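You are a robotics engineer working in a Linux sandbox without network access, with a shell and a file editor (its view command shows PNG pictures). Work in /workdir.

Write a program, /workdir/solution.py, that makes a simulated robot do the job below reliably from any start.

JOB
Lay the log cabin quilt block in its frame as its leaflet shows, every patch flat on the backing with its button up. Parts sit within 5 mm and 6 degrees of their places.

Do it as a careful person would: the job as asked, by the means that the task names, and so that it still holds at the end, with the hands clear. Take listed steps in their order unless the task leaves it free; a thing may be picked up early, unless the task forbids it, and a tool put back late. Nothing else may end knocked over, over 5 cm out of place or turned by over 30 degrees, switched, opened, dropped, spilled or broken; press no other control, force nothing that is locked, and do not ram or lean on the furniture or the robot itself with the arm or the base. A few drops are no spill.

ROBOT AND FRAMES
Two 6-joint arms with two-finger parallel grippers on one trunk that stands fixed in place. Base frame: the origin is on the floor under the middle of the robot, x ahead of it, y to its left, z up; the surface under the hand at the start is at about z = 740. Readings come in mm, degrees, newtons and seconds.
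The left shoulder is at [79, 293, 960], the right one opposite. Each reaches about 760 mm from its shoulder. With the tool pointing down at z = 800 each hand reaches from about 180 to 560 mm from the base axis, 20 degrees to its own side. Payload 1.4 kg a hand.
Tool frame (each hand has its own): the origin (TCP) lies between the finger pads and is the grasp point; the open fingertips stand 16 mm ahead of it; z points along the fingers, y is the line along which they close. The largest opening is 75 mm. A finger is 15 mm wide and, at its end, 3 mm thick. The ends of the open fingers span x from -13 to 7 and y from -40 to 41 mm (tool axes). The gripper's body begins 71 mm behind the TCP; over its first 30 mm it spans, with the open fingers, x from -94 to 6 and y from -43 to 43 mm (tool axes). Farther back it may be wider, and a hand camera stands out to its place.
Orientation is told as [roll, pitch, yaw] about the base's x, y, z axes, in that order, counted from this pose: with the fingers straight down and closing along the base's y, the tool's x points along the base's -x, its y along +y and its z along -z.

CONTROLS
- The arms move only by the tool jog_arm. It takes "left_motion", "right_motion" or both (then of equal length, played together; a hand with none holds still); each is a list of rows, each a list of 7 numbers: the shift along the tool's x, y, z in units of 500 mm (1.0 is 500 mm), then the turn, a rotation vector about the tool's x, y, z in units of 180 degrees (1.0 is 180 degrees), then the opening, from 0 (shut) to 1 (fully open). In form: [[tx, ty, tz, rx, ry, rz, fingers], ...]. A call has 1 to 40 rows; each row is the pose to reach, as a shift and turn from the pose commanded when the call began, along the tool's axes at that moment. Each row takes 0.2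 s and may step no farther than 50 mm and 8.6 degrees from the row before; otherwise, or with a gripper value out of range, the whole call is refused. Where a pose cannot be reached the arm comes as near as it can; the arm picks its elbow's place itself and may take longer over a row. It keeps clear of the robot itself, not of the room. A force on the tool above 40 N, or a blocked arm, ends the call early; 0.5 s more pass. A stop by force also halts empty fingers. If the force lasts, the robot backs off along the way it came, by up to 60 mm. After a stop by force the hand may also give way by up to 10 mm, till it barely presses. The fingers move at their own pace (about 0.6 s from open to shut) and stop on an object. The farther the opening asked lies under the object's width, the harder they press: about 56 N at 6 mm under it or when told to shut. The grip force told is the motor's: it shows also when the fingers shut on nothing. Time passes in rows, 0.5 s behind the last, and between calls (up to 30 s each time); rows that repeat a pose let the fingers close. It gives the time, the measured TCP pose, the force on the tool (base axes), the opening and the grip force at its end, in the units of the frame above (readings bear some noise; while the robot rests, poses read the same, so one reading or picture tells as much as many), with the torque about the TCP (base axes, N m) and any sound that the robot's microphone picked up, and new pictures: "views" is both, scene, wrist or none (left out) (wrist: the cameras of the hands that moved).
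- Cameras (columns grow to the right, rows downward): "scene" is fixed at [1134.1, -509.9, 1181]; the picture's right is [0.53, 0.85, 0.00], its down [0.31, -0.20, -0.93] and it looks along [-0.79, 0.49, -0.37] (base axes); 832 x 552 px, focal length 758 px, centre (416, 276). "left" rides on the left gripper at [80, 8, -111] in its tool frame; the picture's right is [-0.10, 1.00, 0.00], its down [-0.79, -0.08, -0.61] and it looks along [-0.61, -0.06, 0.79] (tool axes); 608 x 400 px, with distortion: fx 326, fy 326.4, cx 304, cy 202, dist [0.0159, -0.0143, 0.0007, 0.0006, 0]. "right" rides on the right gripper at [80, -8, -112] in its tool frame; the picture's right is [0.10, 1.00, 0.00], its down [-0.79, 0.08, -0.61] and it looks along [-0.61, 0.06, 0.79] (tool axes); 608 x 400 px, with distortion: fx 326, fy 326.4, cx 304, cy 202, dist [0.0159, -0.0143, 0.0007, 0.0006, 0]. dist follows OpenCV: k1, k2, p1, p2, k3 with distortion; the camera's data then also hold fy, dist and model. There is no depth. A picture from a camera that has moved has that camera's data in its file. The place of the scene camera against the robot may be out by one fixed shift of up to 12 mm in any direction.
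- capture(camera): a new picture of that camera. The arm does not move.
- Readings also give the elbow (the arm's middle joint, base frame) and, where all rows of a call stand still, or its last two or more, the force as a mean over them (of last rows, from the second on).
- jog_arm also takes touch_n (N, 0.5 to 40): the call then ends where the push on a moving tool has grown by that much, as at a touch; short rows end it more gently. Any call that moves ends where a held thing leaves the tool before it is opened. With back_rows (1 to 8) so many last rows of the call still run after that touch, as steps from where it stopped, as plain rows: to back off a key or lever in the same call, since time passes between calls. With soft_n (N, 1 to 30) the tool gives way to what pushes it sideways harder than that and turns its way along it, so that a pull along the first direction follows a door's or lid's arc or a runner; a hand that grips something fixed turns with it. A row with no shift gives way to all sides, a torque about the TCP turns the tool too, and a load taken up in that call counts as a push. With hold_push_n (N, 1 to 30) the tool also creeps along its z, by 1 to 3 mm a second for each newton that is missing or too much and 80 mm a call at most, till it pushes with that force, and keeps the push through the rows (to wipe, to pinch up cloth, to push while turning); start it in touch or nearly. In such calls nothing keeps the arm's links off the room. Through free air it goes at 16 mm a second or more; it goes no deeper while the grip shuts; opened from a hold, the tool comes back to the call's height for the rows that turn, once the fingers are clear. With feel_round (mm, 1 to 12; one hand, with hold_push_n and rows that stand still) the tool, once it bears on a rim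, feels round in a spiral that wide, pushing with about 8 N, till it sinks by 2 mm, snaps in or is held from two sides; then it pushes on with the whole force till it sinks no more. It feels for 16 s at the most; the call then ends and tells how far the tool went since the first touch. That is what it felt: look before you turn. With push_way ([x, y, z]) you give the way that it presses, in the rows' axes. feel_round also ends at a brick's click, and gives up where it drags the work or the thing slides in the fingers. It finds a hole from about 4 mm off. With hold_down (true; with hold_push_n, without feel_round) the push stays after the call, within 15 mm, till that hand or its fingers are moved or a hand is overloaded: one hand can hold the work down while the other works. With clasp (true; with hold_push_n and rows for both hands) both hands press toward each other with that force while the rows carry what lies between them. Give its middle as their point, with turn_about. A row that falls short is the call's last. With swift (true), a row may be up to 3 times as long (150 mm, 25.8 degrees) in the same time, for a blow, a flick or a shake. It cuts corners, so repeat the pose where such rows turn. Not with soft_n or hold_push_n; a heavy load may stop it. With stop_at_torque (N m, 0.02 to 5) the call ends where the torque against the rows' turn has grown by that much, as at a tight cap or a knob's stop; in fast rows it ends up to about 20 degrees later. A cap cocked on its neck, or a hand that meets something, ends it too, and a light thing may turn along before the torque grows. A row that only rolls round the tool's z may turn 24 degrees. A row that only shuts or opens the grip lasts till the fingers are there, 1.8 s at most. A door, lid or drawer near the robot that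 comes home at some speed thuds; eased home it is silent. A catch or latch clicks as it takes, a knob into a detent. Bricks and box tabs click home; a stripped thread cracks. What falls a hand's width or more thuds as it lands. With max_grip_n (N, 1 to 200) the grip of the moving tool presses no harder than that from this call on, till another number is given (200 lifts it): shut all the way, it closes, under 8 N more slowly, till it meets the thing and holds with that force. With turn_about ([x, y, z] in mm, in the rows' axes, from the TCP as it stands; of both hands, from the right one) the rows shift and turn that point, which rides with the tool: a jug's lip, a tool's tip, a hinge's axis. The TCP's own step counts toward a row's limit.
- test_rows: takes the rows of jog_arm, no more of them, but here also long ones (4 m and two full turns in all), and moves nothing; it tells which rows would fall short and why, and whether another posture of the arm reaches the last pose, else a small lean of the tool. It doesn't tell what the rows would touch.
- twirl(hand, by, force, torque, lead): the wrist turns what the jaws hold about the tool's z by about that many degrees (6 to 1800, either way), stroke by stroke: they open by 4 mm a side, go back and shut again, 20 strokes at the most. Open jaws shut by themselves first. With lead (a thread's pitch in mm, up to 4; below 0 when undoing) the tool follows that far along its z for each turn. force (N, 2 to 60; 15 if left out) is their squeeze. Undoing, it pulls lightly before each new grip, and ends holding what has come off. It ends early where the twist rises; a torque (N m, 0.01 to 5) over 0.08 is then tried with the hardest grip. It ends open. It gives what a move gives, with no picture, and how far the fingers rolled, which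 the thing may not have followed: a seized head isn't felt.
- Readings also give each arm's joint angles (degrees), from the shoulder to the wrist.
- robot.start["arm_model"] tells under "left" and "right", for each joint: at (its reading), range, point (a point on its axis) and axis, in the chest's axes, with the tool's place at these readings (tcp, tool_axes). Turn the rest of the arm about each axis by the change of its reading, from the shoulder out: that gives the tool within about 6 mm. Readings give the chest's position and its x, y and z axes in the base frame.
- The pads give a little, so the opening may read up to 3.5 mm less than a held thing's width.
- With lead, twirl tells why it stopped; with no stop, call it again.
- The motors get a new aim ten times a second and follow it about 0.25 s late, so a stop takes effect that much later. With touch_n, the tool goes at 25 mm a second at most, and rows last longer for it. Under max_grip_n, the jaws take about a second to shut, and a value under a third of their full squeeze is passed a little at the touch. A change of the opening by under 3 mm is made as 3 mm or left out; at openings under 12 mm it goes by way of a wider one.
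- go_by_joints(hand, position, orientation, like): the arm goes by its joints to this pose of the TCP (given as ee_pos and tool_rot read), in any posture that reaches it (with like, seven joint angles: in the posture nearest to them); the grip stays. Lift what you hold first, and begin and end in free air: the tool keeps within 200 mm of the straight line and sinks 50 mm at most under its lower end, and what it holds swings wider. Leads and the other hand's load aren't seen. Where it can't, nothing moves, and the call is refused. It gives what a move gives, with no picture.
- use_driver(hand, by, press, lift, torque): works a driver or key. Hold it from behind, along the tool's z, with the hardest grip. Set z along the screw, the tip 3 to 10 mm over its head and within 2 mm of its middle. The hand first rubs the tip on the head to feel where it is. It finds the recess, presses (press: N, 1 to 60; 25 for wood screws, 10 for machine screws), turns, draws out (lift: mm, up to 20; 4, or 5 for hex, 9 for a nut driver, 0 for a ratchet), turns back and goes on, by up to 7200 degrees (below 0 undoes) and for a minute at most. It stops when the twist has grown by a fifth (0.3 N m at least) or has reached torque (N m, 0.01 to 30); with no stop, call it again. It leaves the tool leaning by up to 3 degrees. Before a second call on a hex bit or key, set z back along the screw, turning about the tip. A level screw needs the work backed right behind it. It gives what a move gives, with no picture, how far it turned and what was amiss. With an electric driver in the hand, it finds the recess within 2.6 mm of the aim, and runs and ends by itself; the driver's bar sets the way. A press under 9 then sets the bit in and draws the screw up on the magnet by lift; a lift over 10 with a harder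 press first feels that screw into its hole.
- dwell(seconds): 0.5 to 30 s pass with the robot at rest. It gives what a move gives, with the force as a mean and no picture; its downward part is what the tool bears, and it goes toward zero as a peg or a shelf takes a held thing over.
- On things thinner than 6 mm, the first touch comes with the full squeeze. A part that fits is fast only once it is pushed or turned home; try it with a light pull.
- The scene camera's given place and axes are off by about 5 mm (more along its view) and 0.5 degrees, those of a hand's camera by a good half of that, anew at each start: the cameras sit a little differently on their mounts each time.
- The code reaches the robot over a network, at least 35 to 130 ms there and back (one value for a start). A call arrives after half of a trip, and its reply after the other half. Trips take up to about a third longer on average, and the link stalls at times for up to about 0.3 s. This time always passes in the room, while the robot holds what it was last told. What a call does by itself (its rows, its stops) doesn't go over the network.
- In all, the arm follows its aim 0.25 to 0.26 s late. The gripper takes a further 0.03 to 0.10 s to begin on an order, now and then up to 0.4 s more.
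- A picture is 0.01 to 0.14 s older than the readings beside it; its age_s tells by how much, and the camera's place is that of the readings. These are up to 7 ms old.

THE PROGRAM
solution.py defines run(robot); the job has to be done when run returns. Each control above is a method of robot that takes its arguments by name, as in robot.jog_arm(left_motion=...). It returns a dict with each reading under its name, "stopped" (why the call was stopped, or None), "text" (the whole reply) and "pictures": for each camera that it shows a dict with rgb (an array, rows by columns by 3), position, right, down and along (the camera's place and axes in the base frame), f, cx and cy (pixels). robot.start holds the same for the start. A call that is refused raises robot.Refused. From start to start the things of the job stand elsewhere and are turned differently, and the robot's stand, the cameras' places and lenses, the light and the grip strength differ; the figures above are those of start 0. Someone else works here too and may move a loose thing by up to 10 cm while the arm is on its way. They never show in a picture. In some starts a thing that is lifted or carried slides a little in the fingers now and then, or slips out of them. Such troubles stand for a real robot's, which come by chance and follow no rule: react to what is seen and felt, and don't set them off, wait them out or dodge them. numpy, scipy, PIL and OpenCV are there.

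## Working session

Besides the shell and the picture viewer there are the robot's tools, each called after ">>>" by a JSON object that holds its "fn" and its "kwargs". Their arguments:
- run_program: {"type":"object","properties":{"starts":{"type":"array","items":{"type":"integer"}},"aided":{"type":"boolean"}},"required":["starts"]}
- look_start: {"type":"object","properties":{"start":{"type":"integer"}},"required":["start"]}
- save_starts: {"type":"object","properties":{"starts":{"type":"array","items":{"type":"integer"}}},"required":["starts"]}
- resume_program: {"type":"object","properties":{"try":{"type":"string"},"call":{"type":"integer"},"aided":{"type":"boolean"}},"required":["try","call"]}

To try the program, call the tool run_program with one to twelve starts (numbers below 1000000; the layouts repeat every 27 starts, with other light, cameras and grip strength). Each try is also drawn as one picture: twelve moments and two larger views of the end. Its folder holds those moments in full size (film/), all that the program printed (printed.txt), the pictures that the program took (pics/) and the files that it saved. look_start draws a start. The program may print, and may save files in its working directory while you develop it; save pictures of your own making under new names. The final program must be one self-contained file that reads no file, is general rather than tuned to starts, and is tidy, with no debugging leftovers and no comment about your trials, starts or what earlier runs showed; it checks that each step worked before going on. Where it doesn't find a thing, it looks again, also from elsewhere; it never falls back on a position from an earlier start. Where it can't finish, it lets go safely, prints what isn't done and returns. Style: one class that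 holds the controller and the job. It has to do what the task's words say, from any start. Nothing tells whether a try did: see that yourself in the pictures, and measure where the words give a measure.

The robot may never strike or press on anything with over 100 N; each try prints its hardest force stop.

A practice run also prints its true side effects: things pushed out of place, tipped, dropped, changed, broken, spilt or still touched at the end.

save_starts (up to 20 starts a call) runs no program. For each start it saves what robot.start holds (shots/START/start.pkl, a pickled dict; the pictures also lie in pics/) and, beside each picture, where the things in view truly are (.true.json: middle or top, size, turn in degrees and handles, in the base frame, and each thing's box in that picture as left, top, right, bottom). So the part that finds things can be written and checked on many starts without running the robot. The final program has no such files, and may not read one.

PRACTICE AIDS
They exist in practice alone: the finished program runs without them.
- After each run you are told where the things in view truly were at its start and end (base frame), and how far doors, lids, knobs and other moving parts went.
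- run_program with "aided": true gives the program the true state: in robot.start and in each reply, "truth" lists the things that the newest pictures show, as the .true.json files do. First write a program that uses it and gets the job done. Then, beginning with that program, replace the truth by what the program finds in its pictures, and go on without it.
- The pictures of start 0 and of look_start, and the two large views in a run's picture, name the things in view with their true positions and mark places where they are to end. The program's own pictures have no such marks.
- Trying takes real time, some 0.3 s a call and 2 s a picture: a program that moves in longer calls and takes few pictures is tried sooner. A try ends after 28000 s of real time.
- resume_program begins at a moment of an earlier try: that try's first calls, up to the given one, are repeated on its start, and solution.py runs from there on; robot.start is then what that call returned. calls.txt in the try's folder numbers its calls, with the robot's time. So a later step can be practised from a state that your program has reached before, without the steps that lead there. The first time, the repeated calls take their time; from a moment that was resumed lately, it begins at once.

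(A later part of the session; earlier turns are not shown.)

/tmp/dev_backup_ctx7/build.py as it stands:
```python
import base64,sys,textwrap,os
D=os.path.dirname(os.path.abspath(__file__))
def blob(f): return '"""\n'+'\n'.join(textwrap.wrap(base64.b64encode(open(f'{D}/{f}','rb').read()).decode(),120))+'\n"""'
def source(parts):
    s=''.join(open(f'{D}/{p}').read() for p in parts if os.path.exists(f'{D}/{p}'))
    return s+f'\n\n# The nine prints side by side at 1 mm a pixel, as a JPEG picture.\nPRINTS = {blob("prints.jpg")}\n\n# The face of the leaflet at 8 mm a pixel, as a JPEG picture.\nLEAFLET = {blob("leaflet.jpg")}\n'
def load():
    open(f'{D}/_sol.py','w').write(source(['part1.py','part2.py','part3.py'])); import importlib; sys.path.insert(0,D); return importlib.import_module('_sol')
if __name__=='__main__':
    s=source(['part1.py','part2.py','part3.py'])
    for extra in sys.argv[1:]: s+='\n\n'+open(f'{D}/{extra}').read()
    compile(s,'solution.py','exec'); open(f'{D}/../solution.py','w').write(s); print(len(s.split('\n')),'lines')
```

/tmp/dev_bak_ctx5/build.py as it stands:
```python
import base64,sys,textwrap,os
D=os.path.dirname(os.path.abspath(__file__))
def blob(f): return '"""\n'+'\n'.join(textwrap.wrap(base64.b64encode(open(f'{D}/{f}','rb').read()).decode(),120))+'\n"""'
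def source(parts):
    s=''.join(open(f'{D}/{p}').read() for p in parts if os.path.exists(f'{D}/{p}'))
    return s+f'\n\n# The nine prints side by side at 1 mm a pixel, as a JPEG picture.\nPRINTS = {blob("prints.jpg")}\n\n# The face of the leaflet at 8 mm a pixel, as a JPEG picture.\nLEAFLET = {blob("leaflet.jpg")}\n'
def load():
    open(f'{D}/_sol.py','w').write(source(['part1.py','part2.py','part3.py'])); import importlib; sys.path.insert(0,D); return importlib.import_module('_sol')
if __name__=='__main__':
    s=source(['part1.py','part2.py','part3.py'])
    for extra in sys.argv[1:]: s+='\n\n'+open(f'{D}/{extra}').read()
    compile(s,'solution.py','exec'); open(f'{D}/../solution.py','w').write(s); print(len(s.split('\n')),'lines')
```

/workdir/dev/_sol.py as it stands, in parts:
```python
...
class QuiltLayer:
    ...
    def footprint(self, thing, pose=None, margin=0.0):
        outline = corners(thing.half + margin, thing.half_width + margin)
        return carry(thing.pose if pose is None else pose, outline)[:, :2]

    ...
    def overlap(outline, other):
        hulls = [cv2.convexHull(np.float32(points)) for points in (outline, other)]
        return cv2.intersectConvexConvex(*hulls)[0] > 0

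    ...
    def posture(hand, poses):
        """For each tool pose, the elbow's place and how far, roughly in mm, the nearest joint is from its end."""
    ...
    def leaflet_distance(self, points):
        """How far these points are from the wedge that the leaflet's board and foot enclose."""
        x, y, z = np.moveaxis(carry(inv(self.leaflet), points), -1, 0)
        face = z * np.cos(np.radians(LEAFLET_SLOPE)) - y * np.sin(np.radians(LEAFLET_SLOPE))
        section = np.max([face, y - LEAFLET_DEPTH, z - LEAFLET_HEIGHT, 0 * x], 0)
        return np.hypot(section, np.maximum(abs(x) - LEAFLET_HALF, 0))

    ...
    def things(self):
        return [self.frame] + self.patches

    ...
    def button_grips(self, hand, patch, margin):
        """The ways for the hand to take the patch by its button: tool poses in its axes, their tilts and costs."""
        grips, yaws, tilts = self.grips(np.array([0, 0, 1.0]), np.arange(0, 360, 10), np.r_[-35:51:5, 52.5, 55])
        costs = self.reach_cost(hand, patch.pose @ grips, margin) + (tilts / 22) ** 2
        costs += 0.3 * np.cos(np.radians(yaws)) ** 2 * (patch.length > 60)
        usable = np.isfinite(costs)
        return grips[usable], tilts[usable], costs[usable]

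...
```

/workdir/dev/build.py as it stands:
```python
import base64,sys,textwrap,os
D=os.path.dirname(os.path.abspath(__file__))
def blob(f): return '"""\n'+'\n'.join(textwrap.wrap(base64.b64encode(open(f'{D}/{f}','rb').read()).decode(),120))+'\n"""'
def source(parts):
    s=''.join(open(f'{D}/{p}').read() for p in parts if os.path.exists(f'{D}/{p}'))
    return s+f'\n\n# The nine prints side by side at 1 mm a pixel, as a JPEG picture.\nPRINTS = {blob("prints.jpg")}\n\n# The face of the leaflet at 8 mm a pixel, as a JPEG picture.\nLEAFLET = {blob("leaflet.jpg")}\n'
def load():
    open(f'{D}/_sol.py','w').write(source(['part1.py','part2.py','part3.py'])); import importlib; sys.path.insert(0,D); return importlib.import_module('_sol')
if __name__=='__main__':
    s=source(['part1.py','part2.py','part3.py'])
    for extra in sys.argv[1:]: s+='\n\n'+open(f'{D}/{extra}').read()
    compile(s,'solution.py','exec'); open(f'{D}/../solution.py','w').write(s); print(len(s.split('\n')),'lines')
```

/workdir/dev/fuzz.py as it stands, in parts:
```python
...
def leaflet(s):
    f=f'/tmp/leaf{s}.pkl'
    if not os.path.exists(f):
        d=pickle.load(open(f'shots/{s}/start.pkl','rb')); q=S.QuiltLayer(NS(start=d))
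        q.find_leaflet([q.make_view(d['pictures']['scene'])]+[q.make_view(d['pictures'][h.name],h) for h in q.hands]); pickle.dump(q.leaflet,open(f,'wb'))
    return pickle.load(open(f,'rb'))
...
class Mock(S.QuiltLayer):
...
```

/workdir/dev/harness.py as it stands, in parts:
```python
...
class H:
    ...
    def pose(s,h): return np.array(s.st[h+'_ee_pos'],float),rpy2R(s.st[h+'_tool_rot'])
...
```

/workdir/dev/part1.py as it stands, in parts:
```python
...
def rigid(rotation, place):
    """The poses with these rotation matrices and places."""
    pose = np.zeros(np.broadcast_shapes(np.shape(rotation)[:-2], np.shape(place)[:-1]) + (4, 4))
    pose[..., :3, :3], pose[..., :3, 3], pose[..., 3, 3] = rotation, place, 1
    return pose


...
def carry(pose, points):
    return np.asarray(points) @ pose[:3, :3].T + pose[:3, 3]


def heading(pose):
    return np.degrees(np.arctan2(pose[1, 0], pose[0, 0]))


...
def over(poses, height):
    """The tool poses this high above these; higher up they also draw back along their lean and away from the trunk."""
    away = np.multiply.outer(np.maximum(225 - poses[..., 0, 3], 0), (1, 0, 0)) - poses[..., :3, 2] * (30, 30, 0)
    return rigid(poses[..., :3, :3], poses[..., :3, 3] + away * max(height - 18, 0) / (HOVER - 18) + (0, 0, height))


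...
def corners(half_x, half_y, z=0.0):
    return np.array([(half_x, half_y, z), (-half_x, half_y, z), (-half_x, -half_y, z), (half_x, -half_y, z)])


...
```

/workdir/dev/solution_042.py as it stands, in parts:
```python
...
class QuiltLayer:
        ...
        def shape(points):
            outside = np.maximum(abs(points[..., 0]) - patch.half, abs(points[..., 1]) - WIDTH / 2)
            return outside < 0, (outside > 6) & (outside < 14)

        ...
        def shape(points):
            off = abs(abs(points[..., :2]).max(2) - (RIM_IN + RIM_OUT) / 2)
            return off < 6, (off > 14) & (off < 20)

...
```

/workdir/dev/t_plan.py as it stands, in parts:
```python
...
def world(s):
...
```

```bash
cd /workdir && cat dev/fuzz.py; cat dev/judge.py; sed -n 105,150p runs/043_start5037/calls.txt | cut -c1-170
```

```text
"""Mock world: python dev/fuzz.py FIRST COUNT [v]  (seed -> layout seed%27)"""
import os; os.environ['OMP_NUM_THREADS']=os.environ['OPENBLAS_NUM_THREADS']='1'
import sys,time,io,contextlib; sys.path.insert(0,'dev')
import build; S=build.load()
from vis import truth,pickle,np,cv2
from types import SimpleNamespace as NS
from numpy.linalg import inv,norm
cv2.setNumThreads(1); np.set_printoptions(precision=0,suppress=True,linewidth=200)
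P=S.planar
def leaflet(s):
    f=f'/tmp/leaf{s}.pkl'
    if not os.path.exists(f):
        d=pickle.load(open(f'shots/{s}/start.pkl','rb')); q=S.QuiltLayer(NS(start=d))
        q.find_leaflet([q.make_view(d['pictures']['scene'])]+[q.make_view(d['pictures'][h.name],h) for h in q.hands]); pickle.dump(q.leaflet,open(f,'wb'))
    return pickle.load(open(f,'rb'))
class Refused(Exception): pass
class Mock(S.QuiltLayer):
    def __init__(s,seed,verbose=False):
        L=seed%27; d=pickle.load(open(f'shots/{L}/start.pkl','rb')); super().__init__(NS(start=d,Refused=Refused))
        s.r=r=np.random.default_rng(seed); t=truth(L); s.v=verbose; s.notes=[]; s.steps=0; s.worst=0; s.calls=0
        ps=[x for x in t if 'patch' in x['name']]; assert len(ps)==9
        ps=sorted(ps,key=lambda x:round(max(x['size'][:2])/30))
        s.T={p.name:P(*x['centre'][:2],753,x['yaw']+90) for p,x in zip(s.patches,ps)}
        f=[x for x in t if 'frame' in x['name']][0]; s.T['frame']=P(*f['centre'][:2],748.2,f['yaw'])
        s.L=leaflet(L); s.F={h.name:r.normal(size=(3,2))*[[10],[6],[3]] for h in s.hands}
        s.E={h.name:r.normal(size=3)*(3,2.3,2.3) for h in s.hands}; s.held={}
        s.move_at=r.integers(0,12) if r.random()<0.6 else -1; s.approaches=0; s.slippy=r.random()<0.4
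        s.edge=min(min(S.carry(s.T[t.name],S.corners(t.half,t.half_width))[:,1].min() for t in s.things())-20,-345)
        s.lens={h.name:s.make_view(d['pictures'][h.name],h) for h in s.hands}
    def say(s,*a):
        if s.v: print(*a,file=sys.stderr)
    def off(s,h):
        A=s.arm_axes(h,h.reading)[:2]; r=norm(h.reading[:2,3]-h.base[:2]); F=s.F[h.name]
        return P(*(A@((F[0]+F[1]*(r-430)/150)*(np.interp(r,(560,680),(1,0.4)),1))+h.reading[:2,:2]@F[2]))
    def real(s,h): return inv(s.off(h))@s.true_pose(h)
    def hard(s,h,poses):
        B=S.HAND_BALLS; m=np.einsum("...ij,nj->...ni",poses[...,:3,:3],B[:,:3])+poses[...,None,:3,3]; x,y,z=np.moveaxis(m-h.base,-1,0)
        pl=np.hypot(np.maximum(x-S.PLATE_FRONT,0),np.maximum(abs(z+S.PLATE_DROP)-S.PLATE_HALF,0)); sh=norm([x,y,np.minimum(z+60,0)],axis=0)-S.SHOULDER
        return np.minimum(s.posture(h,poses)[1],(np.minimum(pl,sh)-B[:,3]).min(-1)+3)+2
    def anchor(s,h): h.adrift=False
    def jog(s,h,poses,opening=None,**k):
        s.calls+=1; poses=np.array(list(poses)); h.asked=h.asked if opening is None else opening
        bad=np.flatnonzero(s.hard(h,poses)<0); n=bad[0] if len(bad) else len(poses); slip=False
        if h.name in s.held and s.held[h.name][0] is not s.frame and s.slippy and n>6 and h.reading[2,3]>810 and poses[n-1][2,3]>810 and s.r.random()<0.04:
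            n=s.r.integers(1,n); slip=True
        if n: h.command=h.reading=poses[n-1]
        if h.name in s.held:
            t,rel=s.held[h.name]; new=s.real(h)@rel
            if t is s.frame:
                new=S.level(new,748.2); inside=[p for p in s.patches if s.inside(p)]
                for p in s.patches:
                    if p in inside: s.T[p.name]=new@inv(s.T['frame'])@s.T[p.name]
                    elif s.overlap(np.vstack([s.footprint(t,x) for x in (s.T['frame'],new)]),s.footprint(p,s.T[p.name],-3)): s.notes.append('bump '+p.name[:2])
            s.T[t.name]=new
            if h.asked>20 or slip:
                del s.held[h.name]
                if t is not s.frame:
                    s.T[t.name]=S.level(new,753+8.2*s.inside(t))
                    if slip: s.T[t.name]=s.free_spot(t,40); s.say('SLIP',t.name,s.T[t.name][:2,3])
                    elif not s.inside(t) and s.clash(t,s.T[t.name],-2): s.notes.append('put on something '+t.name[:2])
        elif h.asked==0 and opening==0:
            tool=s.real(h); tip=S.carry(tool,(0,0,11))
            for t in s.things():
                x=S.carry(inv(s.T[t.name]),tip)
                if (abs(abs(x[:2]).max()-82.5)<14 if t is s.frame else norm(x[:2])<11) and tip[2]<780: s.held[h.name]=(t,inv(tool)@s.T[t.name])
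        h.opening=12.5 if h.name in s.held else h.asked
        if len(bad) or slip:
            h.adrift=True; s.check_grip(h); h.refused.append(poses[min(39,len(poses)-1)]); s.say('short',h.name,h.reading[:3,3]); s.notes.append('short')
            raise RuntimeError(f'the {h.name} arm fell short')
    def inside(s,p): return abs((inv(s.T['frame'])@s.T[p.name])[:2,3]).max()<75
    def clash(s,t,pose,m):
        f=s.footprint(t,pose,m)
        if f[:,0].min()<150 or f[:,1].min()<s.edge-20 or f[:,0].max()>860: return True
        if s.L is not None and s.overlap(f,S.carry(s.L@P(y=96),S.corners(212,96))[:,:2]): return True
        return any(s.overlap(f,s.footprint(o,s.T[o.name])) for o in s.things() if o is not t and not (t is s.frame and s.inside(o)))
    def free_spot(s,t,far):
        for k in range(300):
            d=s.r.uniform(0.3,1)*far*(1+max(0,k-30)/30)*np.exp(2j*np.pi*s.r.random()); pose=S.level(P(d.real,d.imag)@s.T[t.name]@P(yaw=s.r.normal()*15),748.2 if t is s.frame else 753)
            if not s.clash(t,pose,8) and pose[0,3]>190 and min(norm(pose[:2,3]-h.base[:2]) for h in s.hands)<(730 if t is s.frame else 680): return pose
        return s.T[t.name]
    def approach(s,h,t,*a):
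        if s.approaches==s.move_at and not (t is not s.frame and s.inside(t)) and not (t is s.frame and s.in_frame()):
            s.T[t.name]=s.free_spot(t,100); s.say('MOVED',t.name,s.T[t.name][:2,3])
        s.approaches+=1; s.say(' approach',h.name,t.name,t.pose[:2,3],'true',s.T[t.name][:2,3],'tilt',round(np.degrees(np.arccos(min(1,-a[0][2,2])))),'daring',s.daring); super().approach(h,t,*a)
    def snapshot(s,h): s.look(h,*[t for t in s.things() if t.pose is None])
    def take_stock(s,views): pass
    def look(s,h,*wanted):
        s.calls+=1; h.looked=(h,h.reading); v=s.lens[h.name]; v.camera=s.true_pose(h)@h.mount; C=v.camera[:3,3]; seen=[h.load] if h.name in s.held else []
        if h.load and h.name in s.held: h.grip=s.held[h.name][1]@P(yaw=0) if False else h.grip
        for t in s.things():
            if t is h.load or (t.pose is None and t not in wanted): continue
            pose=P(*s.r.normal(size=2)*norm(C-s.T[t.name][:3,3])/250)@s.off(h)@s.T[t.name]
            if t not in wanted and norm(pose[:2,3]-t.pose[:2,3])>35: continue
            G=S.carry(pose,S.lattice(t.half,t.half_width,t.half_width/2)); px=s.project(v,G)
            ok=(px>0).all(-1)&(px[...,0]<608)&(px[...,1]<300); Ls=G[...,None,:]+np.linspace(0,1,30)[:,None]*(C-G[...,None,:])
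            ok&=~((Ls[...,0]<168)&(abs(Ls[...,2]-833)<30)).any(-1)
            if ok.mean()>(0.3 if t is s.frame else 0.55) and s.overlooks(v,pose,400 if t is s.frame or t in wanted else 330,9 if t in wanted else 1.4):
                if t is not s.frame and s.inside(t) and s.frame not in seen: continue
                s.record(t,pose,h.looked); seen.append(t)
        return all(t in seen for t in wanted)
    def survey(s):
        s.leaflet=s.leaflet_home=s.L; s.paint(s.bare,np.array([(165,s.edge),(800,s.edge),(800,450),(165,450)]),1)
        for h in s.hands: s.back_off(h)
        for h in s.hands: s.look_round(h,0); h.error=s.E[h.name]
        for t in s.things():
            if t.pose is None: s.find(t)
    def step(s):
        s.steps+=1; s.worst=max(s.worst,s.failures)
        try: return super().step()
        except Exception as e: s.say('FAIL',e); raise
    def set_aside(s,p,*a): s.say('ASIDE',p.name); super().set_aside(p,*a)
    def lay(s,h,p,*a): s.say('LAY',p.name,h.name); super().lay(h,p,*a)
    def plan_place(s):
        p=super().plan_place(); s.say('PLACE',None if p is None else p[:2,3]); return p
def one(seed,v=False):
    t=time.time(); q=Mock(seed,v); out=io.StringIO()
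    with contextlib.redirect_stdout(out): q.do_job()
    L=out.getvalue().strip().split('\n'); ok=L[-1]=='The block is laid.'
    return seed,ok,q.steps,q.worst,q.calls,q.notes,[l for l in L if l.startswith('Not')],[l for l in L if l.startswith('Try')],time.time()-t
if __name__=='__main__':
    a,n=int(sys.argv[1]),int(sys.argv[2])
    if len(sys.argv)>3: print(one(a,True)); sys.exit()
    from multiprocessing import Pool; import collections
    R=[]; C=collections.Counter()
    with Pool(2) as pool:
        for r in pool.imap_unordered(one,[s for s in range(a,a+n) if s%27!=3]):
            R.append(r); C.update(x.split(' ')[0] for x in r[5])
            if not r[1] or r[3]>3 or r[2]>28: print(r[0],'L%d'%(r[0]%27),r[1],'steps',r[2],'worst',r[3],dict(collections.Counter(r[5])),[x[:90] for x in r[6][:1]],flush=True)
    print(len(R),'runs',sum(r[1] for r in R),'ok; steps',np.mean([r[2] for r in R]).round(1),'worst',dict(collections.Counter(r[3] for r in R)),dict(C),'%.1f s'%np.mean([r[-1] for r in R]))
# usage: lines "start fx fy fyaw  x y yaw (x9)"; prints the worst offsets from the cells
import sys,numpy as np
B=[(30,0,0,0),(30,0,1,0),(60,1,.5,90),(60,.5,-1,0),(90,-1,0,90),(90,0,2,0),(120,2,.5,90),(120,.5,-2,0),(150,-2,0,90)]
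for line in sys.stdin:
    v=[float(x) for x in line.split()]
    if not v: continue
    f=complex(v[1],v[2]); P=np.array(v[4:]).reshape(9,3); res=[]
    for k in range(4):
        a=v[3]+90*k; r=np.exp(1j*np.radians(a))
        d=max(abs(complex(*p[:2])-f-r*30*complex(b[1],b[2])) for p,b in zip(P,B))
        t=max(abs((p[2]+90-a-b[3]+per/2)%per-per/2) for p,b in zip(P,B) for per in [90 if b[0]==30 else 180])
        res.append((round(d,1),t))
    print(int(v[0]),*min(res),end=' | ')
105 260.8 s jog_arm
106 262.6 s jog_arm
107 264.4 s jog_arm
108 270.1 s jog_arm
109 270.8 s jog_arm
110 277.5 s jog_arm
111 278.2 s jog_arm
112 280.7 s jog_arm
113 281.5 s jog_arm
114 287.2 s jog_arm
115 288.7 s jog_arm
116 289.5 s jog_arm
117 291.0 s jog_arm
118 293.2 s jog_arm
119 299.5 s jog_arm
120 306.5 s jog_arm
121 309.0 s jog_arm
122 309.8 s jog_arm
123 317.4 s jog_arm
124 320.0 s jog_arm
125 324.2 s jog_arm
126 325.0 s jog_arm
127 328.0 s jog_arm
128 328.8 s jog_arm
129 333.4 s jog_arm
130 334.2 s jog_arm
131 337.0 s jog_arm
132 337.8 s jog_arm
133 341.1 s jog_arm
134 341.8 s jog_arm
135 344.9 s jog_arm
136 345.6 s jog_arm
137 348.7 s jog_arm
138 349.4 s jog_arm
139 359.7 s jog_arm
140 364.9 s jog_arm
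141 365.7 s jog_arm
142 371.6 s jog_arm
143 373.8 s jog_arm
144 374.6 s jog_arm
145 377.6 s jog_arm
146 378.3 s jog_arm
147 384.8 s jog_arm
148 388.4 s jog_arm
149 389.1 s jog_arm
150 392.6 s jog_arm
```

```bash
cd /workdir
cat > solution.py <<'E'
import cv2
def run(robot):
    for c in ("left", "right", "scene"):
        p = robot.capture(camera=c)["pictures"][c]
        cv2.imwrite(f"now_{c}.png", p["rgb"][..., ::-1])
    s = robot.start
    print({k: s[k] for k in s if k.endswith(("ee_pos", "tool_rot", "opening", "angles"))})
E
cat > dev/j43.txt <<'E'
5035 489 -250 -15 490 -250 75 461 -242 165 483 -218 -105 522 -243 165 482 -279 -105 432 -234 -15 490 -188 75 551 -251 -15 474 -307 75
5036 437 -282 -62 437 -282 -62 423 -256 28 456 -255 -152 464 -301 -62 411 -295 28 409 -229 -62 483 -240 28 479 -327 -61 385 -310 -151
5038 402 19 11 402 20 -169 396 49 -79 428 40 -169 422 -7 -79 373 15 -169 391 79 101 458 46 11 428 -36 101 343 8 11
5039 504 -265 176 504 -264 85 475 -262 85 491 -234 -95 535 -252 -5 501 -294 -95 444 -259 -5 493 -203 86 565 -253 -4 499 -324 86
5040 407 1 -161 407 1 19 398 29 -71 430 25 -161 431 -22 -71 380 -8 19 388 58 109 459 35 19 442 -50 109 351 -18 19
5041 475 -192 -92 475 -191 88 445 -190 -2 461 -161 -92 505 -178 -2 474 -221 88 415 -188 178 462 -131 -92 535 -178 -2 472 -251 88
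5042 424 -166 114 424 -165 -156 412 -138 114 445 -139 -156 449 -186 -66 397 -176 -156 400 -110 -66 473 -127 -157 462 -214 -66 370 -190 24
5043 496 -180 78 497 -180 78 468 -173 168 488 -148 78 529 -171 168 490 -209 -102 438 -166 -12 494 -118 -103 558 -177 168 485 -238 78
5044 420 -210 -75 421 -209 15 413 -181 -165 445 -187 -165 443 -234 105 392 -217 -165 405 -151 105 474 -179 15 451 -263 -75 362 -225 -165
5045 397 -129 132 397 -128 132 377 -106 42 409 -97 -138 427 -140 -48 374 -148 -138 357 -83 -48 431 -77 -138 448 -163 -48 352 -168 -138
5046 378 -277 5 378 -276 95 375 -246 95 406 -259 -175 395 -304 -85 348 -279 -175 374 -217 -85 436 -256 -175 398 -335 -85 318 -282 -175
E
python dev/judge.py < dev/j43.txt
```

```text
5035 1.1 0.0 | 5036 1.2 1.0 | 5038 1.8 0.0 | 5039 1.8 1.0 | 5040 1.6 0.0 | 5041 1.9 0.0 | 5042 2.2 1.0 | 5043 1.7 1.0 | 5044 1.5 0.0 | 5045 1.8 0.0 | 5046 1.7 0.0 | 
```

>>> {"fn": "resume_program", "kwargs": {"try": "043_start5037", "call": 116}}

```text
start 5037: the program ran to its end; ended at 290 s after 3 calls; force stops 0; side effects: none; picture: runs/044_start5037/film.png
truly, at the start (base frame, mm): quilt block frame middle [578.0, -105.0, 749.0], turned 99.0 degrees; square patch middle [547.0, 31.0, 753.0], turned 164.0 degrees; square patch middle [465.0, 105.0, 753.0], turned 123.0 degrees; strip patch middle [180.0, 152.0, 753.0], turned -123.0 degrees; strip patch middle [284.0, -123.0, 753.0], turned 162.0 degrees; strip patch middle [199.0, 23.0, 753.0], turned -137.0 degrees; strip patch middle [370.0, -99.0, 753.0], turned 26.0 degrees; strip patch middle [294.0, -14.0, 753.0], turned 1.0 degrees; strip patch middle [343.0, 64.0, 753.0], turned 1.0 degrees; strip patch middle [339.0, -208.0, 753.0], turned -83.0 degrees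; quilt block leaflet middle [491.0, 270.0, 873.0], turned 1.0 degrees
truly, at the end (base frame, mm): quilt block frame middle [519.0, -243.0, 749.0], turned 98.0 degrees; square patch middle [520.0, -243.0, 761.0], turned -82.0 degrees; square patch middle [513.0, -211.0, 761.0], turned -172.0 degrees; strip patch middle [174.0, 243.0, 753.0], turned -110.0 degrees; strip patch middle [284.0, -123.0, 753.0], turned 162.0 degrees; strip patch middle [199.0, 23.0, 753.0], turned -137.0 degrees; strip patch middle [370.0, -99.0, 753.0], turned 26.0 degrees; strip patch middle [294.0, -14.0, 753.0], turned 1.0 degrees; strip patch middle [343.0, 64.0, 753.0], turned 1.0 degrees; strip patch middle [339.0, -208.0, 753.0], turned -83.0 degrees; quilt block leaflet middle [491.0, 270.0, 873.0], turned 1.0 degrees
{'left_ee_pos': [359.4, 339.4, 1086.8], 'left_tool_rot': [0.2, -34.7, 7.6], 'left_opening': 22.8, 'left_joint angles': [-7.3, -11.8, 0.0, 94.5, 62.6, 90.3, 0.2], 'right_ee_pos': [177.7, 162.5, 769.0], 'right_tool_rot': [2.1, 25.9, -25.4], 'right_opening': 0.0, 'right_joint angles': [62.1, 57.8, 0.0, 76.2, 44.8, 64.0, 88.2]}
```

>>> {"fn": "resume_program", "kwargs": {"try": "043_start5037", "call": 109}}

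```text
start 5037: the program ran to its end; ended at 271 s after 3 calls; force stops 0; side effects: none; picture: runs/045_start5037/film.png
truly, at the start (base frame, mm): quilt block frame middle [578.0, -105.0, 749.0], turned 99.0 degrees; square patch middle [547.0, 31.0, 753.0], turned 164.0 degrees; square patch middle [465.0, 105.0, 753.0], turned 123.0 degrees; strip patch middle [180.0, 152.0, 753.0], turned -123.0 degrees; strip patch middle [284.0, -123.0, 753.0], turned 162.0 degrees; strip patch middle [199.0, 23.0, 753.0], turned -137.0 degrees; strip patch middle [370.0, -99.0, 753.0], turned 26.0 degrees; strip patch middle [294.0, -14.0, 753.0], turned 1.0 degrees; strip patch middle [343.0, 64.0, 753.0], turned 1.0 degrees; strip patch middle [339.0, -208.0, 753.0], turned -83.0 degrees; quilt block leaflet middle [491.0, 270.0, 873.0], turned 1.0 degrees
truly, at the end (base frame, mm): quilt block frame middle [519.0, -243.0, 749.0], turned 98.0 degrees; square patch middle [520.0, -243.0, 761.0], turned -82.0 degrees; square patch middle [513.0, -211.0, 761.0], turned -172.0 degrees; strip patch middle [180.0, 152.0, 753.0], turned -123.0 degrees; strip patch middle [284.0, -123.0, 753.0], turned 162.0 degrees; strip patch middle [199.0, 23.0, 753.0], turned -137.0 degrees; strip patch middle [370.0, -99.0, 753.0], turned 26.0 degrees; strip patch middle [294.0, -14.0, 753.0], turned 1.0 degrees; strip patch middle [343.0, 64.0, 753.0], turned 1.0 degrees; strip patch middle [339.0, -208.0, 753.0], turned -83.0 degrees; quilt block leaflet middle [491.0, 270.0, 873.0], turned 1.0 degrees; thread guide bar middle [820.0, -92.0, 746.0], turned 0.0 degrees
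{'left_ee_pos': [359.4, 339.4, 1086.7], 'left_tool_rot': [0.2, -34.7, 7.6], 'left_opening': 22.8, 'left_joint angles': [-7.3, -11.8, 0.0, 94.5, 62.6, 90.3, 0.2], 'right_ee_pos': [463.6, -234.1, 872.8], 'right_tool_rot': [0.6, -2.1, 7.5], 'right_opening': 74.6, 'right_joint angles': [8.9, 41.7, 0.0, 71.8, 64.4, 89.4, 1.4]}
```

>>> {"fn": "resume_program", "kwargs": {"try": "043_start5037", "call": 111}}

```text
start 5037: the program ran to its end; ended at 278 s after 3 calls; force stops 0; side effects: none; picture: runs/046_start5037/film.png
truly, at the start (base frame, mm): quilt block frame middle [578.0, -105.0, 749.0], turned 99.0 degrees; square patch middle [547.0, 31.0, 753.0], turned 164.0 degrees; square patch middle [465.0, 105.0, 753.0], turned 123.0 degrees; strip patch middle [180.0, 152.0, 753.0], turned -123.0 degrees; strip patch middle [284.0, -123.0, 753.0], turned 162.0 degrees; strip patch middle [199.0, 23.0, 753.0], turned -137.0 degrees; strip patch middle [370.0, -99.0, 753.0], turned 26.0 degrees; strip patch middle [294.0, -14.0, 753.0], turned 1.0 degrees; strip patch middle [343.0, 64.0, 753.0], turned 1.0 degrees; strip patch middle [339.0, -208.0, 753.0], turned -83.0 degrees; quilt block leaflet middle [491.0, 270.0, 873.0], turned 1.0 degrees
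truly, at the end (base frame, mm): quilt block frame middle [519.0, -243.0, 749.0], turned 98.0 degrees; square patch middle [520.0, -243.0, 761.0], turned -82.0 degrees; square patch middle [513.0, -211.0, 761.0], turned -172.0 degrees; strip patch middle [180.0, 152.0, 753.0], turned -123.0 degrees; strip patch middle [284.0, -123.0, 753.0], turned 162.0 degrees; strip patch middle [199.0, 23.0, 753.0], turned -137.0 degrees; strip patch middle [370.0, -99.0, 753.0], turned 26.0 degrees; strip patch middle [294.0, -14.0, 753.0], turned 1.0 degrees; strip patch middle [343.0, 64.0, 753.0], turned 1.0 degrees; strip patch middle [339.0, -208.0, 753.0], turned -83.0 degrees; quilt block leaflet middle [491.0, 270.0, 873.0], turned 1.0 degrees
{'left_ee_pos': [359.4, 339.4, 1086.8], 'left_tool_rot': [0.2, -34.7, 7.6], 'left_opening': 22.8, 'left_joint angles': [-7.3, -11.8, 0.0, 94.5, 62.6, 90.3, 0.2], 'right_ee_pos': [237.4, 151.3, 822.7], 'right_tool_rot': [2.8, 24.9, -25.2], 'right_opening': 23.8, 'right_joint angles': [55.5, 57.4, 0.0, 63.2, 60.6, 65.0, 81.0]}
```

>>> {"fn": "resume_program", "kwargs": {"try": "043_start5037", "call": 113}}

```text
start 5037: the program ran to its end; ended at 282 s after 3 calls; force stops 0; side effects: none; picture: runs/047_start5037/film.png
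truly, at the start (base frame, mm): quilt block frame middle [578.0, -105.0, 749.0], turned 99.0 degrees; square patch middle [547.0, 31.0, 753.0], turned 164.0 degrees; square patch middle [465.0, 105.0, 753.0], turned 123.0 degrees; strip patch middle [180.0, 152.0, 753.0], turned -123.0 degrees; strip patch middle [284.0, -123.0, 753.0], turned 162.0 degrees; strip patch middle [199.0, 23.0, 753.0], turned -137.0 degrees; strip patch middle [370.0, -99.0, 753.0], turned 26.0 degrees; strip patch middle [294.0, -14.0, 753.0], turned 1.0 degrees; strip patch middle [343.0, 64.0, 753.0], turned 1.0 degrees; strip patch middle [339.0, -208.0, 753.0], turned -83.0 degrees; quilt block leaflet middle [491.0, 270.0, 873.0], turned 1.0 degrees
truly, at the end (base frame, mm): quilt block frame middle [519.0, -243.0, 749.0], turned 98.0 degrees; square patch middle [520.0, -243.0, 761.0], turned -82.0 degrees; square patch middle [513.0, -211.0, 761.0], turned -172.0 degrees; strip patch middle [174.0, 243.0, 753.0], turned -110.0 degrees; strip patch middle [284.0, -123.0, 753.0], turned 162.0 degrees; strip patch middle [199.0, 23.0, 753.0], turned -137.0 degrees; strip patch middle [370.0, -99.0, 753.0], turned 26.0 degrees; strip patch middle [294.0, -14.0, 753.0], turned 1.0 degrees; strip patch middle [343.0, 64.0, 753.0], turned 1.0 degrees; strip patch middle [339.0, -208.0, 753.0], turned -83.0 degrees; quilt block leaflet middle [491.0, 270.0, 873.0], turned 1.0 degrees
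{'left_ee_pos': [359.4, 339.4, 1086.8], 'left_tool_rot': [0.2, -34.7, 7.6], 'left_opening': 22.8, 'left_joint angles': [-7.3, -11.8, 0.0, 94.5, 62.6, 90.3, 0.2], 'right_ee_pos': [178.8, 164.5, 787.1], 'right_tool_rot': [2.0, 25.8, -25.4], 'right_opening': 23.8, 'right_joint angles': [62.2, 56.2, 0.0, 74.7, 48.1, 64.2, 88.2]}
```

```bash
cd /workdir && cp dev/solution_042.py solution.py && python -c "
import cv2,numpy as np
a=[cv2.imread(f'runs/{r}_start5037/now_{c}.png') for r in ('046','047') for c in ('right','scene')]
a=[cv2.resize(x,(608,400)) if x.shape[1]==608 else cv2.resize(x[40:340,200:656],(608,400)) for x in a]
cv2.imwrite('dev/t.png',np.vstack([np.hstack(a[:2]),np.hstack(a[2:])]))"; cat dev/t_plan.py; cat dev/kin.py; python -c "
import pickle;d=pickle.load(open('shots/15/start.pkl','rb'));print(d['arm_model']['right'])"
```

```text
import sys,time; sys.path.insert(0,'dev')
import build; S=build.load()
from vis import *
from types import SimpleNamespace as NS
np.set_printoptions(precision=0,suppress=True,linewidth=200)
def world(s):
    d=pickle.load(open(f'shots/{s}/start.pkl','rb')); t=truth(s); rob=NS(start=d); q=S.QuiltLayer(rob)
    for p,x in zip(q.patches,[x for x in t if 'patch' in x['name']]): p.pose=S.planar(*x['centre'][:2],753,x['yaw']+90)
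    f=[x for x in t if 'frame' in x['name']][0]; q.frame.pose=S.planar(*f['centre'][:2],746,f['yaw'])
    q.face=q.find_leaflet([q.make_view(d["pictures"]["scene"])]); q.leaflet_home=q.leaflet
    q.paint(q.bare,np.array([(165,-345),(800,-345),(800,450),(165,450)]),1)
    def jog(hand,poses,opening=None,**k):
        hand.command=hand.reading=poses[-1]; q.rows+=len(poses)
    q.jog=jog; q.rows=0
    return q
if __name__=='__main__':
  for s in map(int,sys.argv[1:]) if sys.argv[1:] else range(27):
    if s==3: continue
    t0=time.time(); q=world(s); out=[]
    def go(h,a,b):
        q.travel(h,S.over(a,S.HOVER)); q.travel(h,S.over(b,S.HOVER))
    def aside(p,place,keep):
        for k in range(6):
            h,g,pose=q.dare(p.name,q.plan_aside,p,place,keep); out.append('!%d'%q.daring if q.daring else '')
            try: go(h,p.pose@g,pose@g); break
            except RuntimeError as e: out.append('noway')
        q.daring=0; p.pose=pose; out.append(f'[{p.name[:2]}{h.name[0]}{np.degrees(np.arccos(min(1,-g[2,2]))):.0f}]')
    try:
        for h,pts in zip(q.hands,([(640, -110), (510, -220), (350, -270), (240, -190), (250, -20), (400, -20)],[(240,230),(400,140),(580,70)])):
            for pt in pts:
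                if not q.view_from(h,pt,270): out.append(f'noview{pt}')
        if not q.layers(q.frame.pose,25):
            place=q.plan_place(); out.append(str(place[:2,3]))
            for _ in range(9):
                b=q.in_the_way(place,10)
                if not b: break
                aside(min(b,key=lambda p:p.pose[0,3]),place,q.corridor(place,22))
            h,g=q.plan_draw(place,8) or q.plan_draw(place,-10); go(h,q.frame.pose@g,place@g); out.append(f'F{h.name[0]}{np.degrees(np.arccos(-g[2,2])):.0f}'); q.frame.pose=place
        for p in q.patches:
            for _ in range(3):
                pl=q.plan_lay(p,10) or q.plan_lay(p,3)
                if pl: break
                aside(p,q.frame.pose,q.footprint(q.frame,margin=10))
            h,g,c=pl; go(h,p.pose@g,q.frame.pose@c@g); p.pose=q.frame.pose@c; p.in_frame=c; out.append(f'{h.name[0]}{np.degrees(np.arccos(min(1,-g[2,2]))):.0f}')
    except Exception as e: out.append(repr(e))
    print(s,*out,q.rows,f'{time.time()-t0:.0f}s',flush=True)
import numpy as np
from scipy.spatial.transform import Rotation as Rot
R0=np.diag([-1.,1,-1])
def rpy2R(r): return Rot.from_euler('xyz',r,degrees=True).as_matrix()@R0
def tool(yaw,tilt): return Rot.from_euler('z',yaw,degrees=True).as_matrix()@Rot.from_euler('y',-tilt,degrees=True).as_matrix()@R0
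def ik(side,p,R):
    base=np.array([60,300*side,960.])
    x,y,z=R.T
    W=p-166.6*z-44*x-base
    az=np.arctan2(W[1],W[0]); r=np.hypot(W[0],W[1])
    e=np.array([np.cos(az),np.sin(az),0]); t=np.array([-e[1],e[0],0])
    s=np.arctan2(z@e,z[2]) % (2*np.pi)
    lean=np.degrees(np.arcsin(z@t))
    u=np.array([np.sin(s),np.cos(s)])
    P=np.array([r-20,W[2]])-73.8*u
    d=np.hypot(*P)
    n=np.cos(s)*e-np.sin(s)*np.array([0,0,1.])
    roll=np.degrees(np.arctan2(np.cross(n,x)@z,n@x))
    c=(d*d-264**2-252.2**2)/(2*264*252.2)
    b=np.degrees(np.arccos(np.clip(c,-1,1)))
    q2=np.degrees(np.arctan2(P[0],P[1])-np.arctan2(252.2*np.sin(np.radians(b)),264+252.2*np.cos(np.radians(b))))
    q4=b+13.77
    return d,np.array([np.degrees(az),q2,q4,np.degrees(s)-q2-q4,lean,roll])
if __name__=='__main__':
    print(ik(-1,np.array([317.3,-105.3,981.8]),rpy2R([0.4,-0.1,0])))
    print(ik(1,np.array([355.3, 171.7, 958.9]),rpy2R([-0.3,-0.1,0])))
    print('yaw rel',[t for t in range(-30,51,10)])
    for yaw in range(0,181,15):
        row=[]
        for tilt in range(-30,51,10):
            best=0
            for r in range(300,800,2):
                d,q=ik(-1,np.array([60+r,-300,765.]),tool(yaw,tilt))
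                if d<510 and abs(q[5])<116 and abs(q[3])<87: best=r
            row.append(best)
        print(yaw,row)
{'at': [0.22, 24.68, 0.0, 79.47, 75.8, 89.68, -0.18], 'range': [[-148.0, 173.0], [-88.0, 118.0], [0.0, 0.0], [2.0, 175.0], [-88.0, 88.0], [2.0, 178.0], [-118.0, 118.0]], 'point': [[60.0, -300.0, -40.9], [80.0, -299.9, 0.0], [80.0, -299.9, 0.0], [190.2, -299.5, 239.9], [442.5, -298.5, 238.2], [482.0, -298.4, 164.2], [442.6, -298.4, 128.9]], 'axis': [[0.0, 0.0, 1.0], [-0.0038, 1.0, 0.0], [0.0, 0.0, 0.0], [-0.0038, 1.0, 0.0], [-0.0038, 1.0, 0.0], [-1.0, -0.0038, -0.001], [0.001, 0.0056, -1.0]], 'slides': [False, False, False, False, False, False, False], 'tcp': [398.7, -297.9, -2.1], 'tool_axes': [[-1.0, -0.007, -0.001], [-0.007, 1.0, 0.0056], [0.001, 0.0056, -1.0]]}
```

View /workdir/dev/t.png

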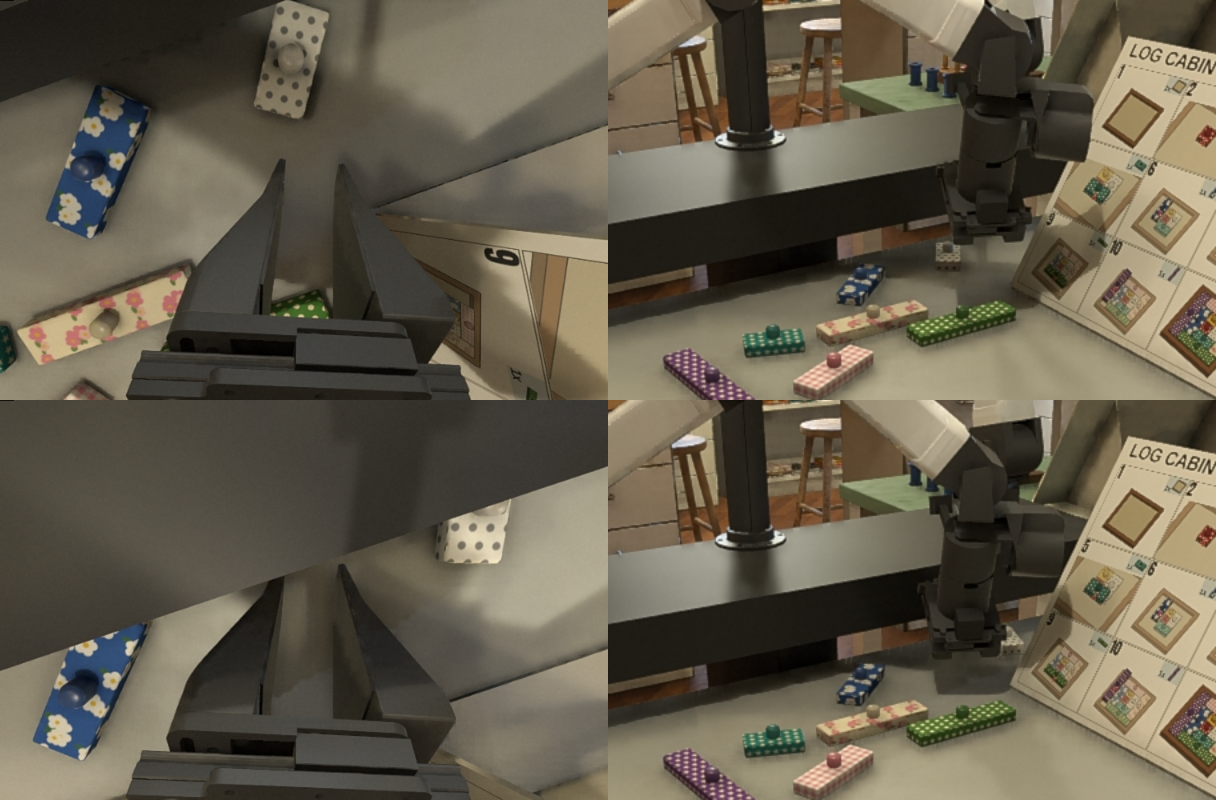

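```bash
cd /workdir && cat > dev/t_corner.py <<'E'
import sys; sys.path.insert(0,'dev')
from t_plan import *
from scipy.spatial.transform import Rotation as R
def parts(q,h,P):
    balls=S.HAND_BALLS; elbow,joints=q.posture(h,P)
    m=np.einsum("...ij,nj->...ni",P[...,:3,:3],balls[:,:3])+P[...,None,:3,3]
    x,y,z=np.moveaxis(m-h.base,-1,0)
    plate=(np.hypot(np.maximum(x-S.PLATE_FRONT,0),np.maximum(abs(z+S.PLATE_DROP)-S.PLATE_HALF,0))-balls[:,3]).min(-1)
    sh=(np.linalg.norm([x,y,np.minimum(z+60,0)],axis=0)-S.SHOULDER-balls[:,3]).min(-1)
    o=(np.linalg.norm([x,y+600*h.side,np.minimum(z+60,0)],axis=0)-S.SHOULDER-balls[:,3]).min(-1)
    w=m[...,9:10,:]; f=w+(elbow[...,None,:]-w)*[[0.25],[0.5],[0.75],[1]]
    room=(q.leaflet_distance(np.concatenate([m,f],-2))-np.r_[balls[:,3],42,42,42,50]).min(-1)
    tab=(m[...,3:,2]-balls[3:,3]-740).min(-1)
    return np.stack([joints,plate,sh,o,room,tab],-1)
if __name__=='__main__':
  q=world(15); print(q.leaflet[:2,3],S.heading(q.leaflet))
  for pt in ((174,243),(194,236)):
    for h in q.hands:
      for rolls in ([0],[-20,-10,10,20],[-40,-30,30,40]):
        Y,T,Ro=[g.ravel() for g in np.meshgrid(np.arange(-180,180,5),np.arange(-50,71,5),rolls)]
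        M=R.from_euler('xyz',np.column_stack([Ro,-T,Y]),degrees=True).as_matrix()*(-1,1,-1)
        P=S.rigid(M,np.array([*pt,758])-M@np.array([0,0,12.]))
        s0=parts(q,h,P); sl=np.min([parts(q,h,S.over(P,z)) for z in (0,18,54)],0)
        for nm,s in (('grip only',s0),('with hover',sl)):
          for i in np.argsort(-s.min(1))[:1]:
            print(pt,h.name,nm,'roll',Ro[i],'tilt',T[i],'yaw',Y[i],'jnt/plate/sh/other/leaf/table',s[i])
E
python dev/t_corner.py
```

```text
[480. 160.] 1.2930969899348885
(174, 243) right grip only roll 0 tilt 60 yaw 145 jnt/plate/sh/other/leaf/table [ 36. -15. 404.  79. -16. -14.]
(174, 243) right with hover roll 0 tilt 60 yaw 135 jnt/plate/sh/other/leaf/table [ 49. -25. 372.  70. -24. -14.]
(174, 243) right grip only roll 20 tilt 0 yaw 5 jnt/plate/sh/other/leaf/table [ 42.  -6. 385.  33. -10.  46.]
(174, 243) right with hover roll 20 tilt 5 yaw -5 jnt/plate/sh/other/leaf/table [ 44. -16. 368.  12. -16.  48.]
(174, 243) right grip only roll 30 tilt -30 yaw -40 jnt/plate/sh/other/leaf/table [-12. -10. 276.  29.  -5.  -1.]
(174, 243) right with hover roll 30 tilt 0 yaw 5 jnt/plate/sh/other/leaf/table [ 66. -13. 349.  53. -11.  34.]
(174, 243) left grip only roll 0 tilt 0 yaw 5 jnt/plate/sh/other/leaf/table [ 39.  -9. -12. 436. -12.  66.]
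(174, 243) left with hover roll 0 tilt -50 yaw 80 jnt/plate/sh/other/leaf/table [ 79. -26.  35. 498. -26. -12.]
(174, 243) left grip only roll 20 tilt 0 yaw 5 jnt/plate/sh/other/leaf/table [ 70.  -6.  33. 385. -10.  46.]
(174, 243) left with hover roll 20 tilt 5 yaw -5 jnt/plate/sh/other/leaf/table [ 55. -16.  12. 368. -16.  48.]
(174, 243) left grip only roll 30 tilt -35 yaw -40 jnt/plate/sh/other/leaf/table [136. -10.  41. 272.  -9.  -9.]
(174, 243) left with hover roll 30 tilt 0 yaw -5 jnt/plate/sh/other/leaf/table [ 84. -13.  35. 334.  -9.  34.]
(194, 236) right grip only roll 0 tilt 45 yaw 155 jnt/plate/sh/other/leaf/table [ -9. -11. 422.  75. -11.  27.]
(194, 236) right with hover roll 0 tilt -20 yaw -55 jnt/plate/sh/other/leaf/table [-13. -13. 374.  35. -17.  43.]
(194, 236) right grip only roll 20 tilt -35 yaw -45 jnt/plate/sh/other/leaf/table [-13. -13. 299.  57. -12.   1.]
(194, 236) right with hover roll 10 tilt -30 yaw -50 jnt/plate/sh/other/leaf/table [-11. -14. 330.  48. -14.  19.]
(194, 236) right grip only roll 30 tilt -30 yaw -40 jnt/plate/sh/other/leaf/table [ -8.  -9. 278.  46.  -5.  -1.]
(194, 236) right with hover roll 30 tilt -20 yaw -30 jnt/plate/sh/other/leaf/table [ 20. -13. 301.  36. -13.  14.]
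(194, 236) left grip only roll 0 tilt 10 yaw 5 jnt/plate/sh/other/leaf/table [ 27. -12.   0. 430. -11.  67.]
(194, 236) left with hover roll 0 tilt -25 yaw -60 jnt/plate/sh/other/leaf/table [117. -16.  48. 354. -15.  34.]
(194, 236) left grip only roll 20 tilt -40 yaw -50 jnt/plate/sh/other/leaf/table [140. -12.  66. 282.  -9.  -7.]
(194, 236) left with hover roll 10 tilt -30 yaw -50 jnt/plate/sh/other/leaf/table [113. -14.  48. 330. -14.  19.]
(194, 236) left grip only roll 30 tilt -35 yaw -45 jnt/plate/sh/other/leaf/table [144.  -9.  52. 264.  -2.  -9.]
(194, 236) left with hover roll 30 tilt -20 yaw -30 jnt/plate/sh/other/leaf/table [122. -13.  36. 301. -13.  14.]
```

```bash
cd /workdir && cat > dev/t_dead.py <<'E'
import os; os.environ['OMP_NUM_THREADS']=os.environ['OPENBLAS_NUM_THREADS']='1'
import sys; sys.path.insert(0,'dev')
from fuzz import *
def one(L):
    q=Mock(L); q.leaflet=q.leaflet_home=q.L; r=np.random.default_rng(L); out=[]
    for t in q.things(): t.pose=q.T[t.name]
    for p in q.patches:
        n=0; bad=[]; tight=0
        for k in range(400):
            d=r.uniform(40,100)*np.exp(2j*np.pi*r.random()); pose=P(d.real,d.imag)@q.T[p.name]@P(yaw=r.normal()*15)
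            f=q.footprint(p,pose,3)
            if f[:,0].min()<140 or (q.L is not None and q.overlap(f,S.carry(q.L@P(y=96),S.corners(212,96))[:,:2])) or any(q.overlap(f,q.footprint(o)) for o in q.things() if o is not p): continue
            n+=1; p.pose=pose
            for h in q.hands: h.error=r.normal(size=3)*(3,2.3,2.3)
            for q.daring in (0,10,20,28):
                ok=any(len(q.button_grips(h,p,6-q.daring/6)[0]) for h in q.hands)
                if ok: break
            if not ok: bad.append(pose[:2,3])
            tight+=ok and q.daring>15
            if n>=40: break
        p.pose=q.T[p.name]; out.append((p.name[:2],p.pose[:2,3],len(bad)/max(n,1),tight/max(n,1),np.mean(bad,0) if bad else None))
    return L,out
if __name__=='__main__':
    from multiprocessing import Pool
    tot=[];tt=[]
    with Pool(2) as pool:
        for L,out in pool.imap(one,[s for s in range(27) if s!=3]):
            tot+=[o[2] for o in out]; tt+=[o[3] for o in out]
            print(L,*[f'{o[0]}{o[1]} {o[2]:.2f}/{o[3]:.2f} @{o[4]}' for o in out if o[2] or o[3]],flush=True)
    print(np.mean(tot),np.mean(tt))
E
timeout 570 python dev/t_dead.py
```

```text
0 re[191.  66.] 0.00/0.07 @None
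1 ye[229. -81.] 0.00/0.07 @None te[225.  30.] 0.00/0.07 @None
2 wh[266. 263.] 0.07/0.45 @[184. 310.]
4 pi[724. -93.] 0.53/0.00 @[771. -89.]
5 ye[266. 216.] 0.00/0.05 @None
6
7
8 re[ 190. -106.] 0.00/0.05 @None ye[232. 254.] 0.03/0.07 @[167. 297.] wh[ 234. -204.] 0.00/0.05 @None
9 bl[259. 334.] 0.00/0.57 @None
10 gr[237. 328.] 0.00/0.28 @None
11 re[683. 152.] 0.07/0.05 @[759. 150.]
12 gr[666.  45.] 0.23/0.05 @[732.  37.]
13 cr[270. 206.] 0.00/0.03 @None
14
15 wh[180. 152.] 0.17/0.23 @[197. 230.]
16 wh[264. -48.] 0.00/0.03 @None bl[244. 178.] 0.00/0.03 @None
17
18
19
20 ye[251. 183.] 0.00/0.15 @None
21
22
23
24 ye[260. 105.] 0.00/0.03 @None
25 ye[ 244. -105.] 0.00/0.03 @None gr[187. 137.] 0.00/0.07 @None
26
0.0047008547008547015 0.010363247863247863
```

```bash
cd /workdir
python dev/build.py debug.py; sed -n 120,140p runs/042_start5033/calls.txt
```

```text
1870 lines
120 310.2 s jog_arm
121 311.0 s jog_arm
122 315.5 s jog_arm
123 316.3 s jog_arm
124 319.0 s jog_arm
125 319.8 s jog_arm
126 322.0 s jog_arm
127 322.8 s jog_arm
128 323.6 s jog_arm
129 325.2 s jog_arm
130 326.9 s jog_arm
131 331.4 s jog_arm
132 332.2 s go_by_joints
133 333.0 s jog_arm
134 337.1 s jog_arm
135 337.9 s jog_arm
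136 340.6 s jog_arm
137 341.4 s jog_arm
138 343.6 s jog_arm
139 345.2 s jog_arm
140 346.8 s jog_arm
```

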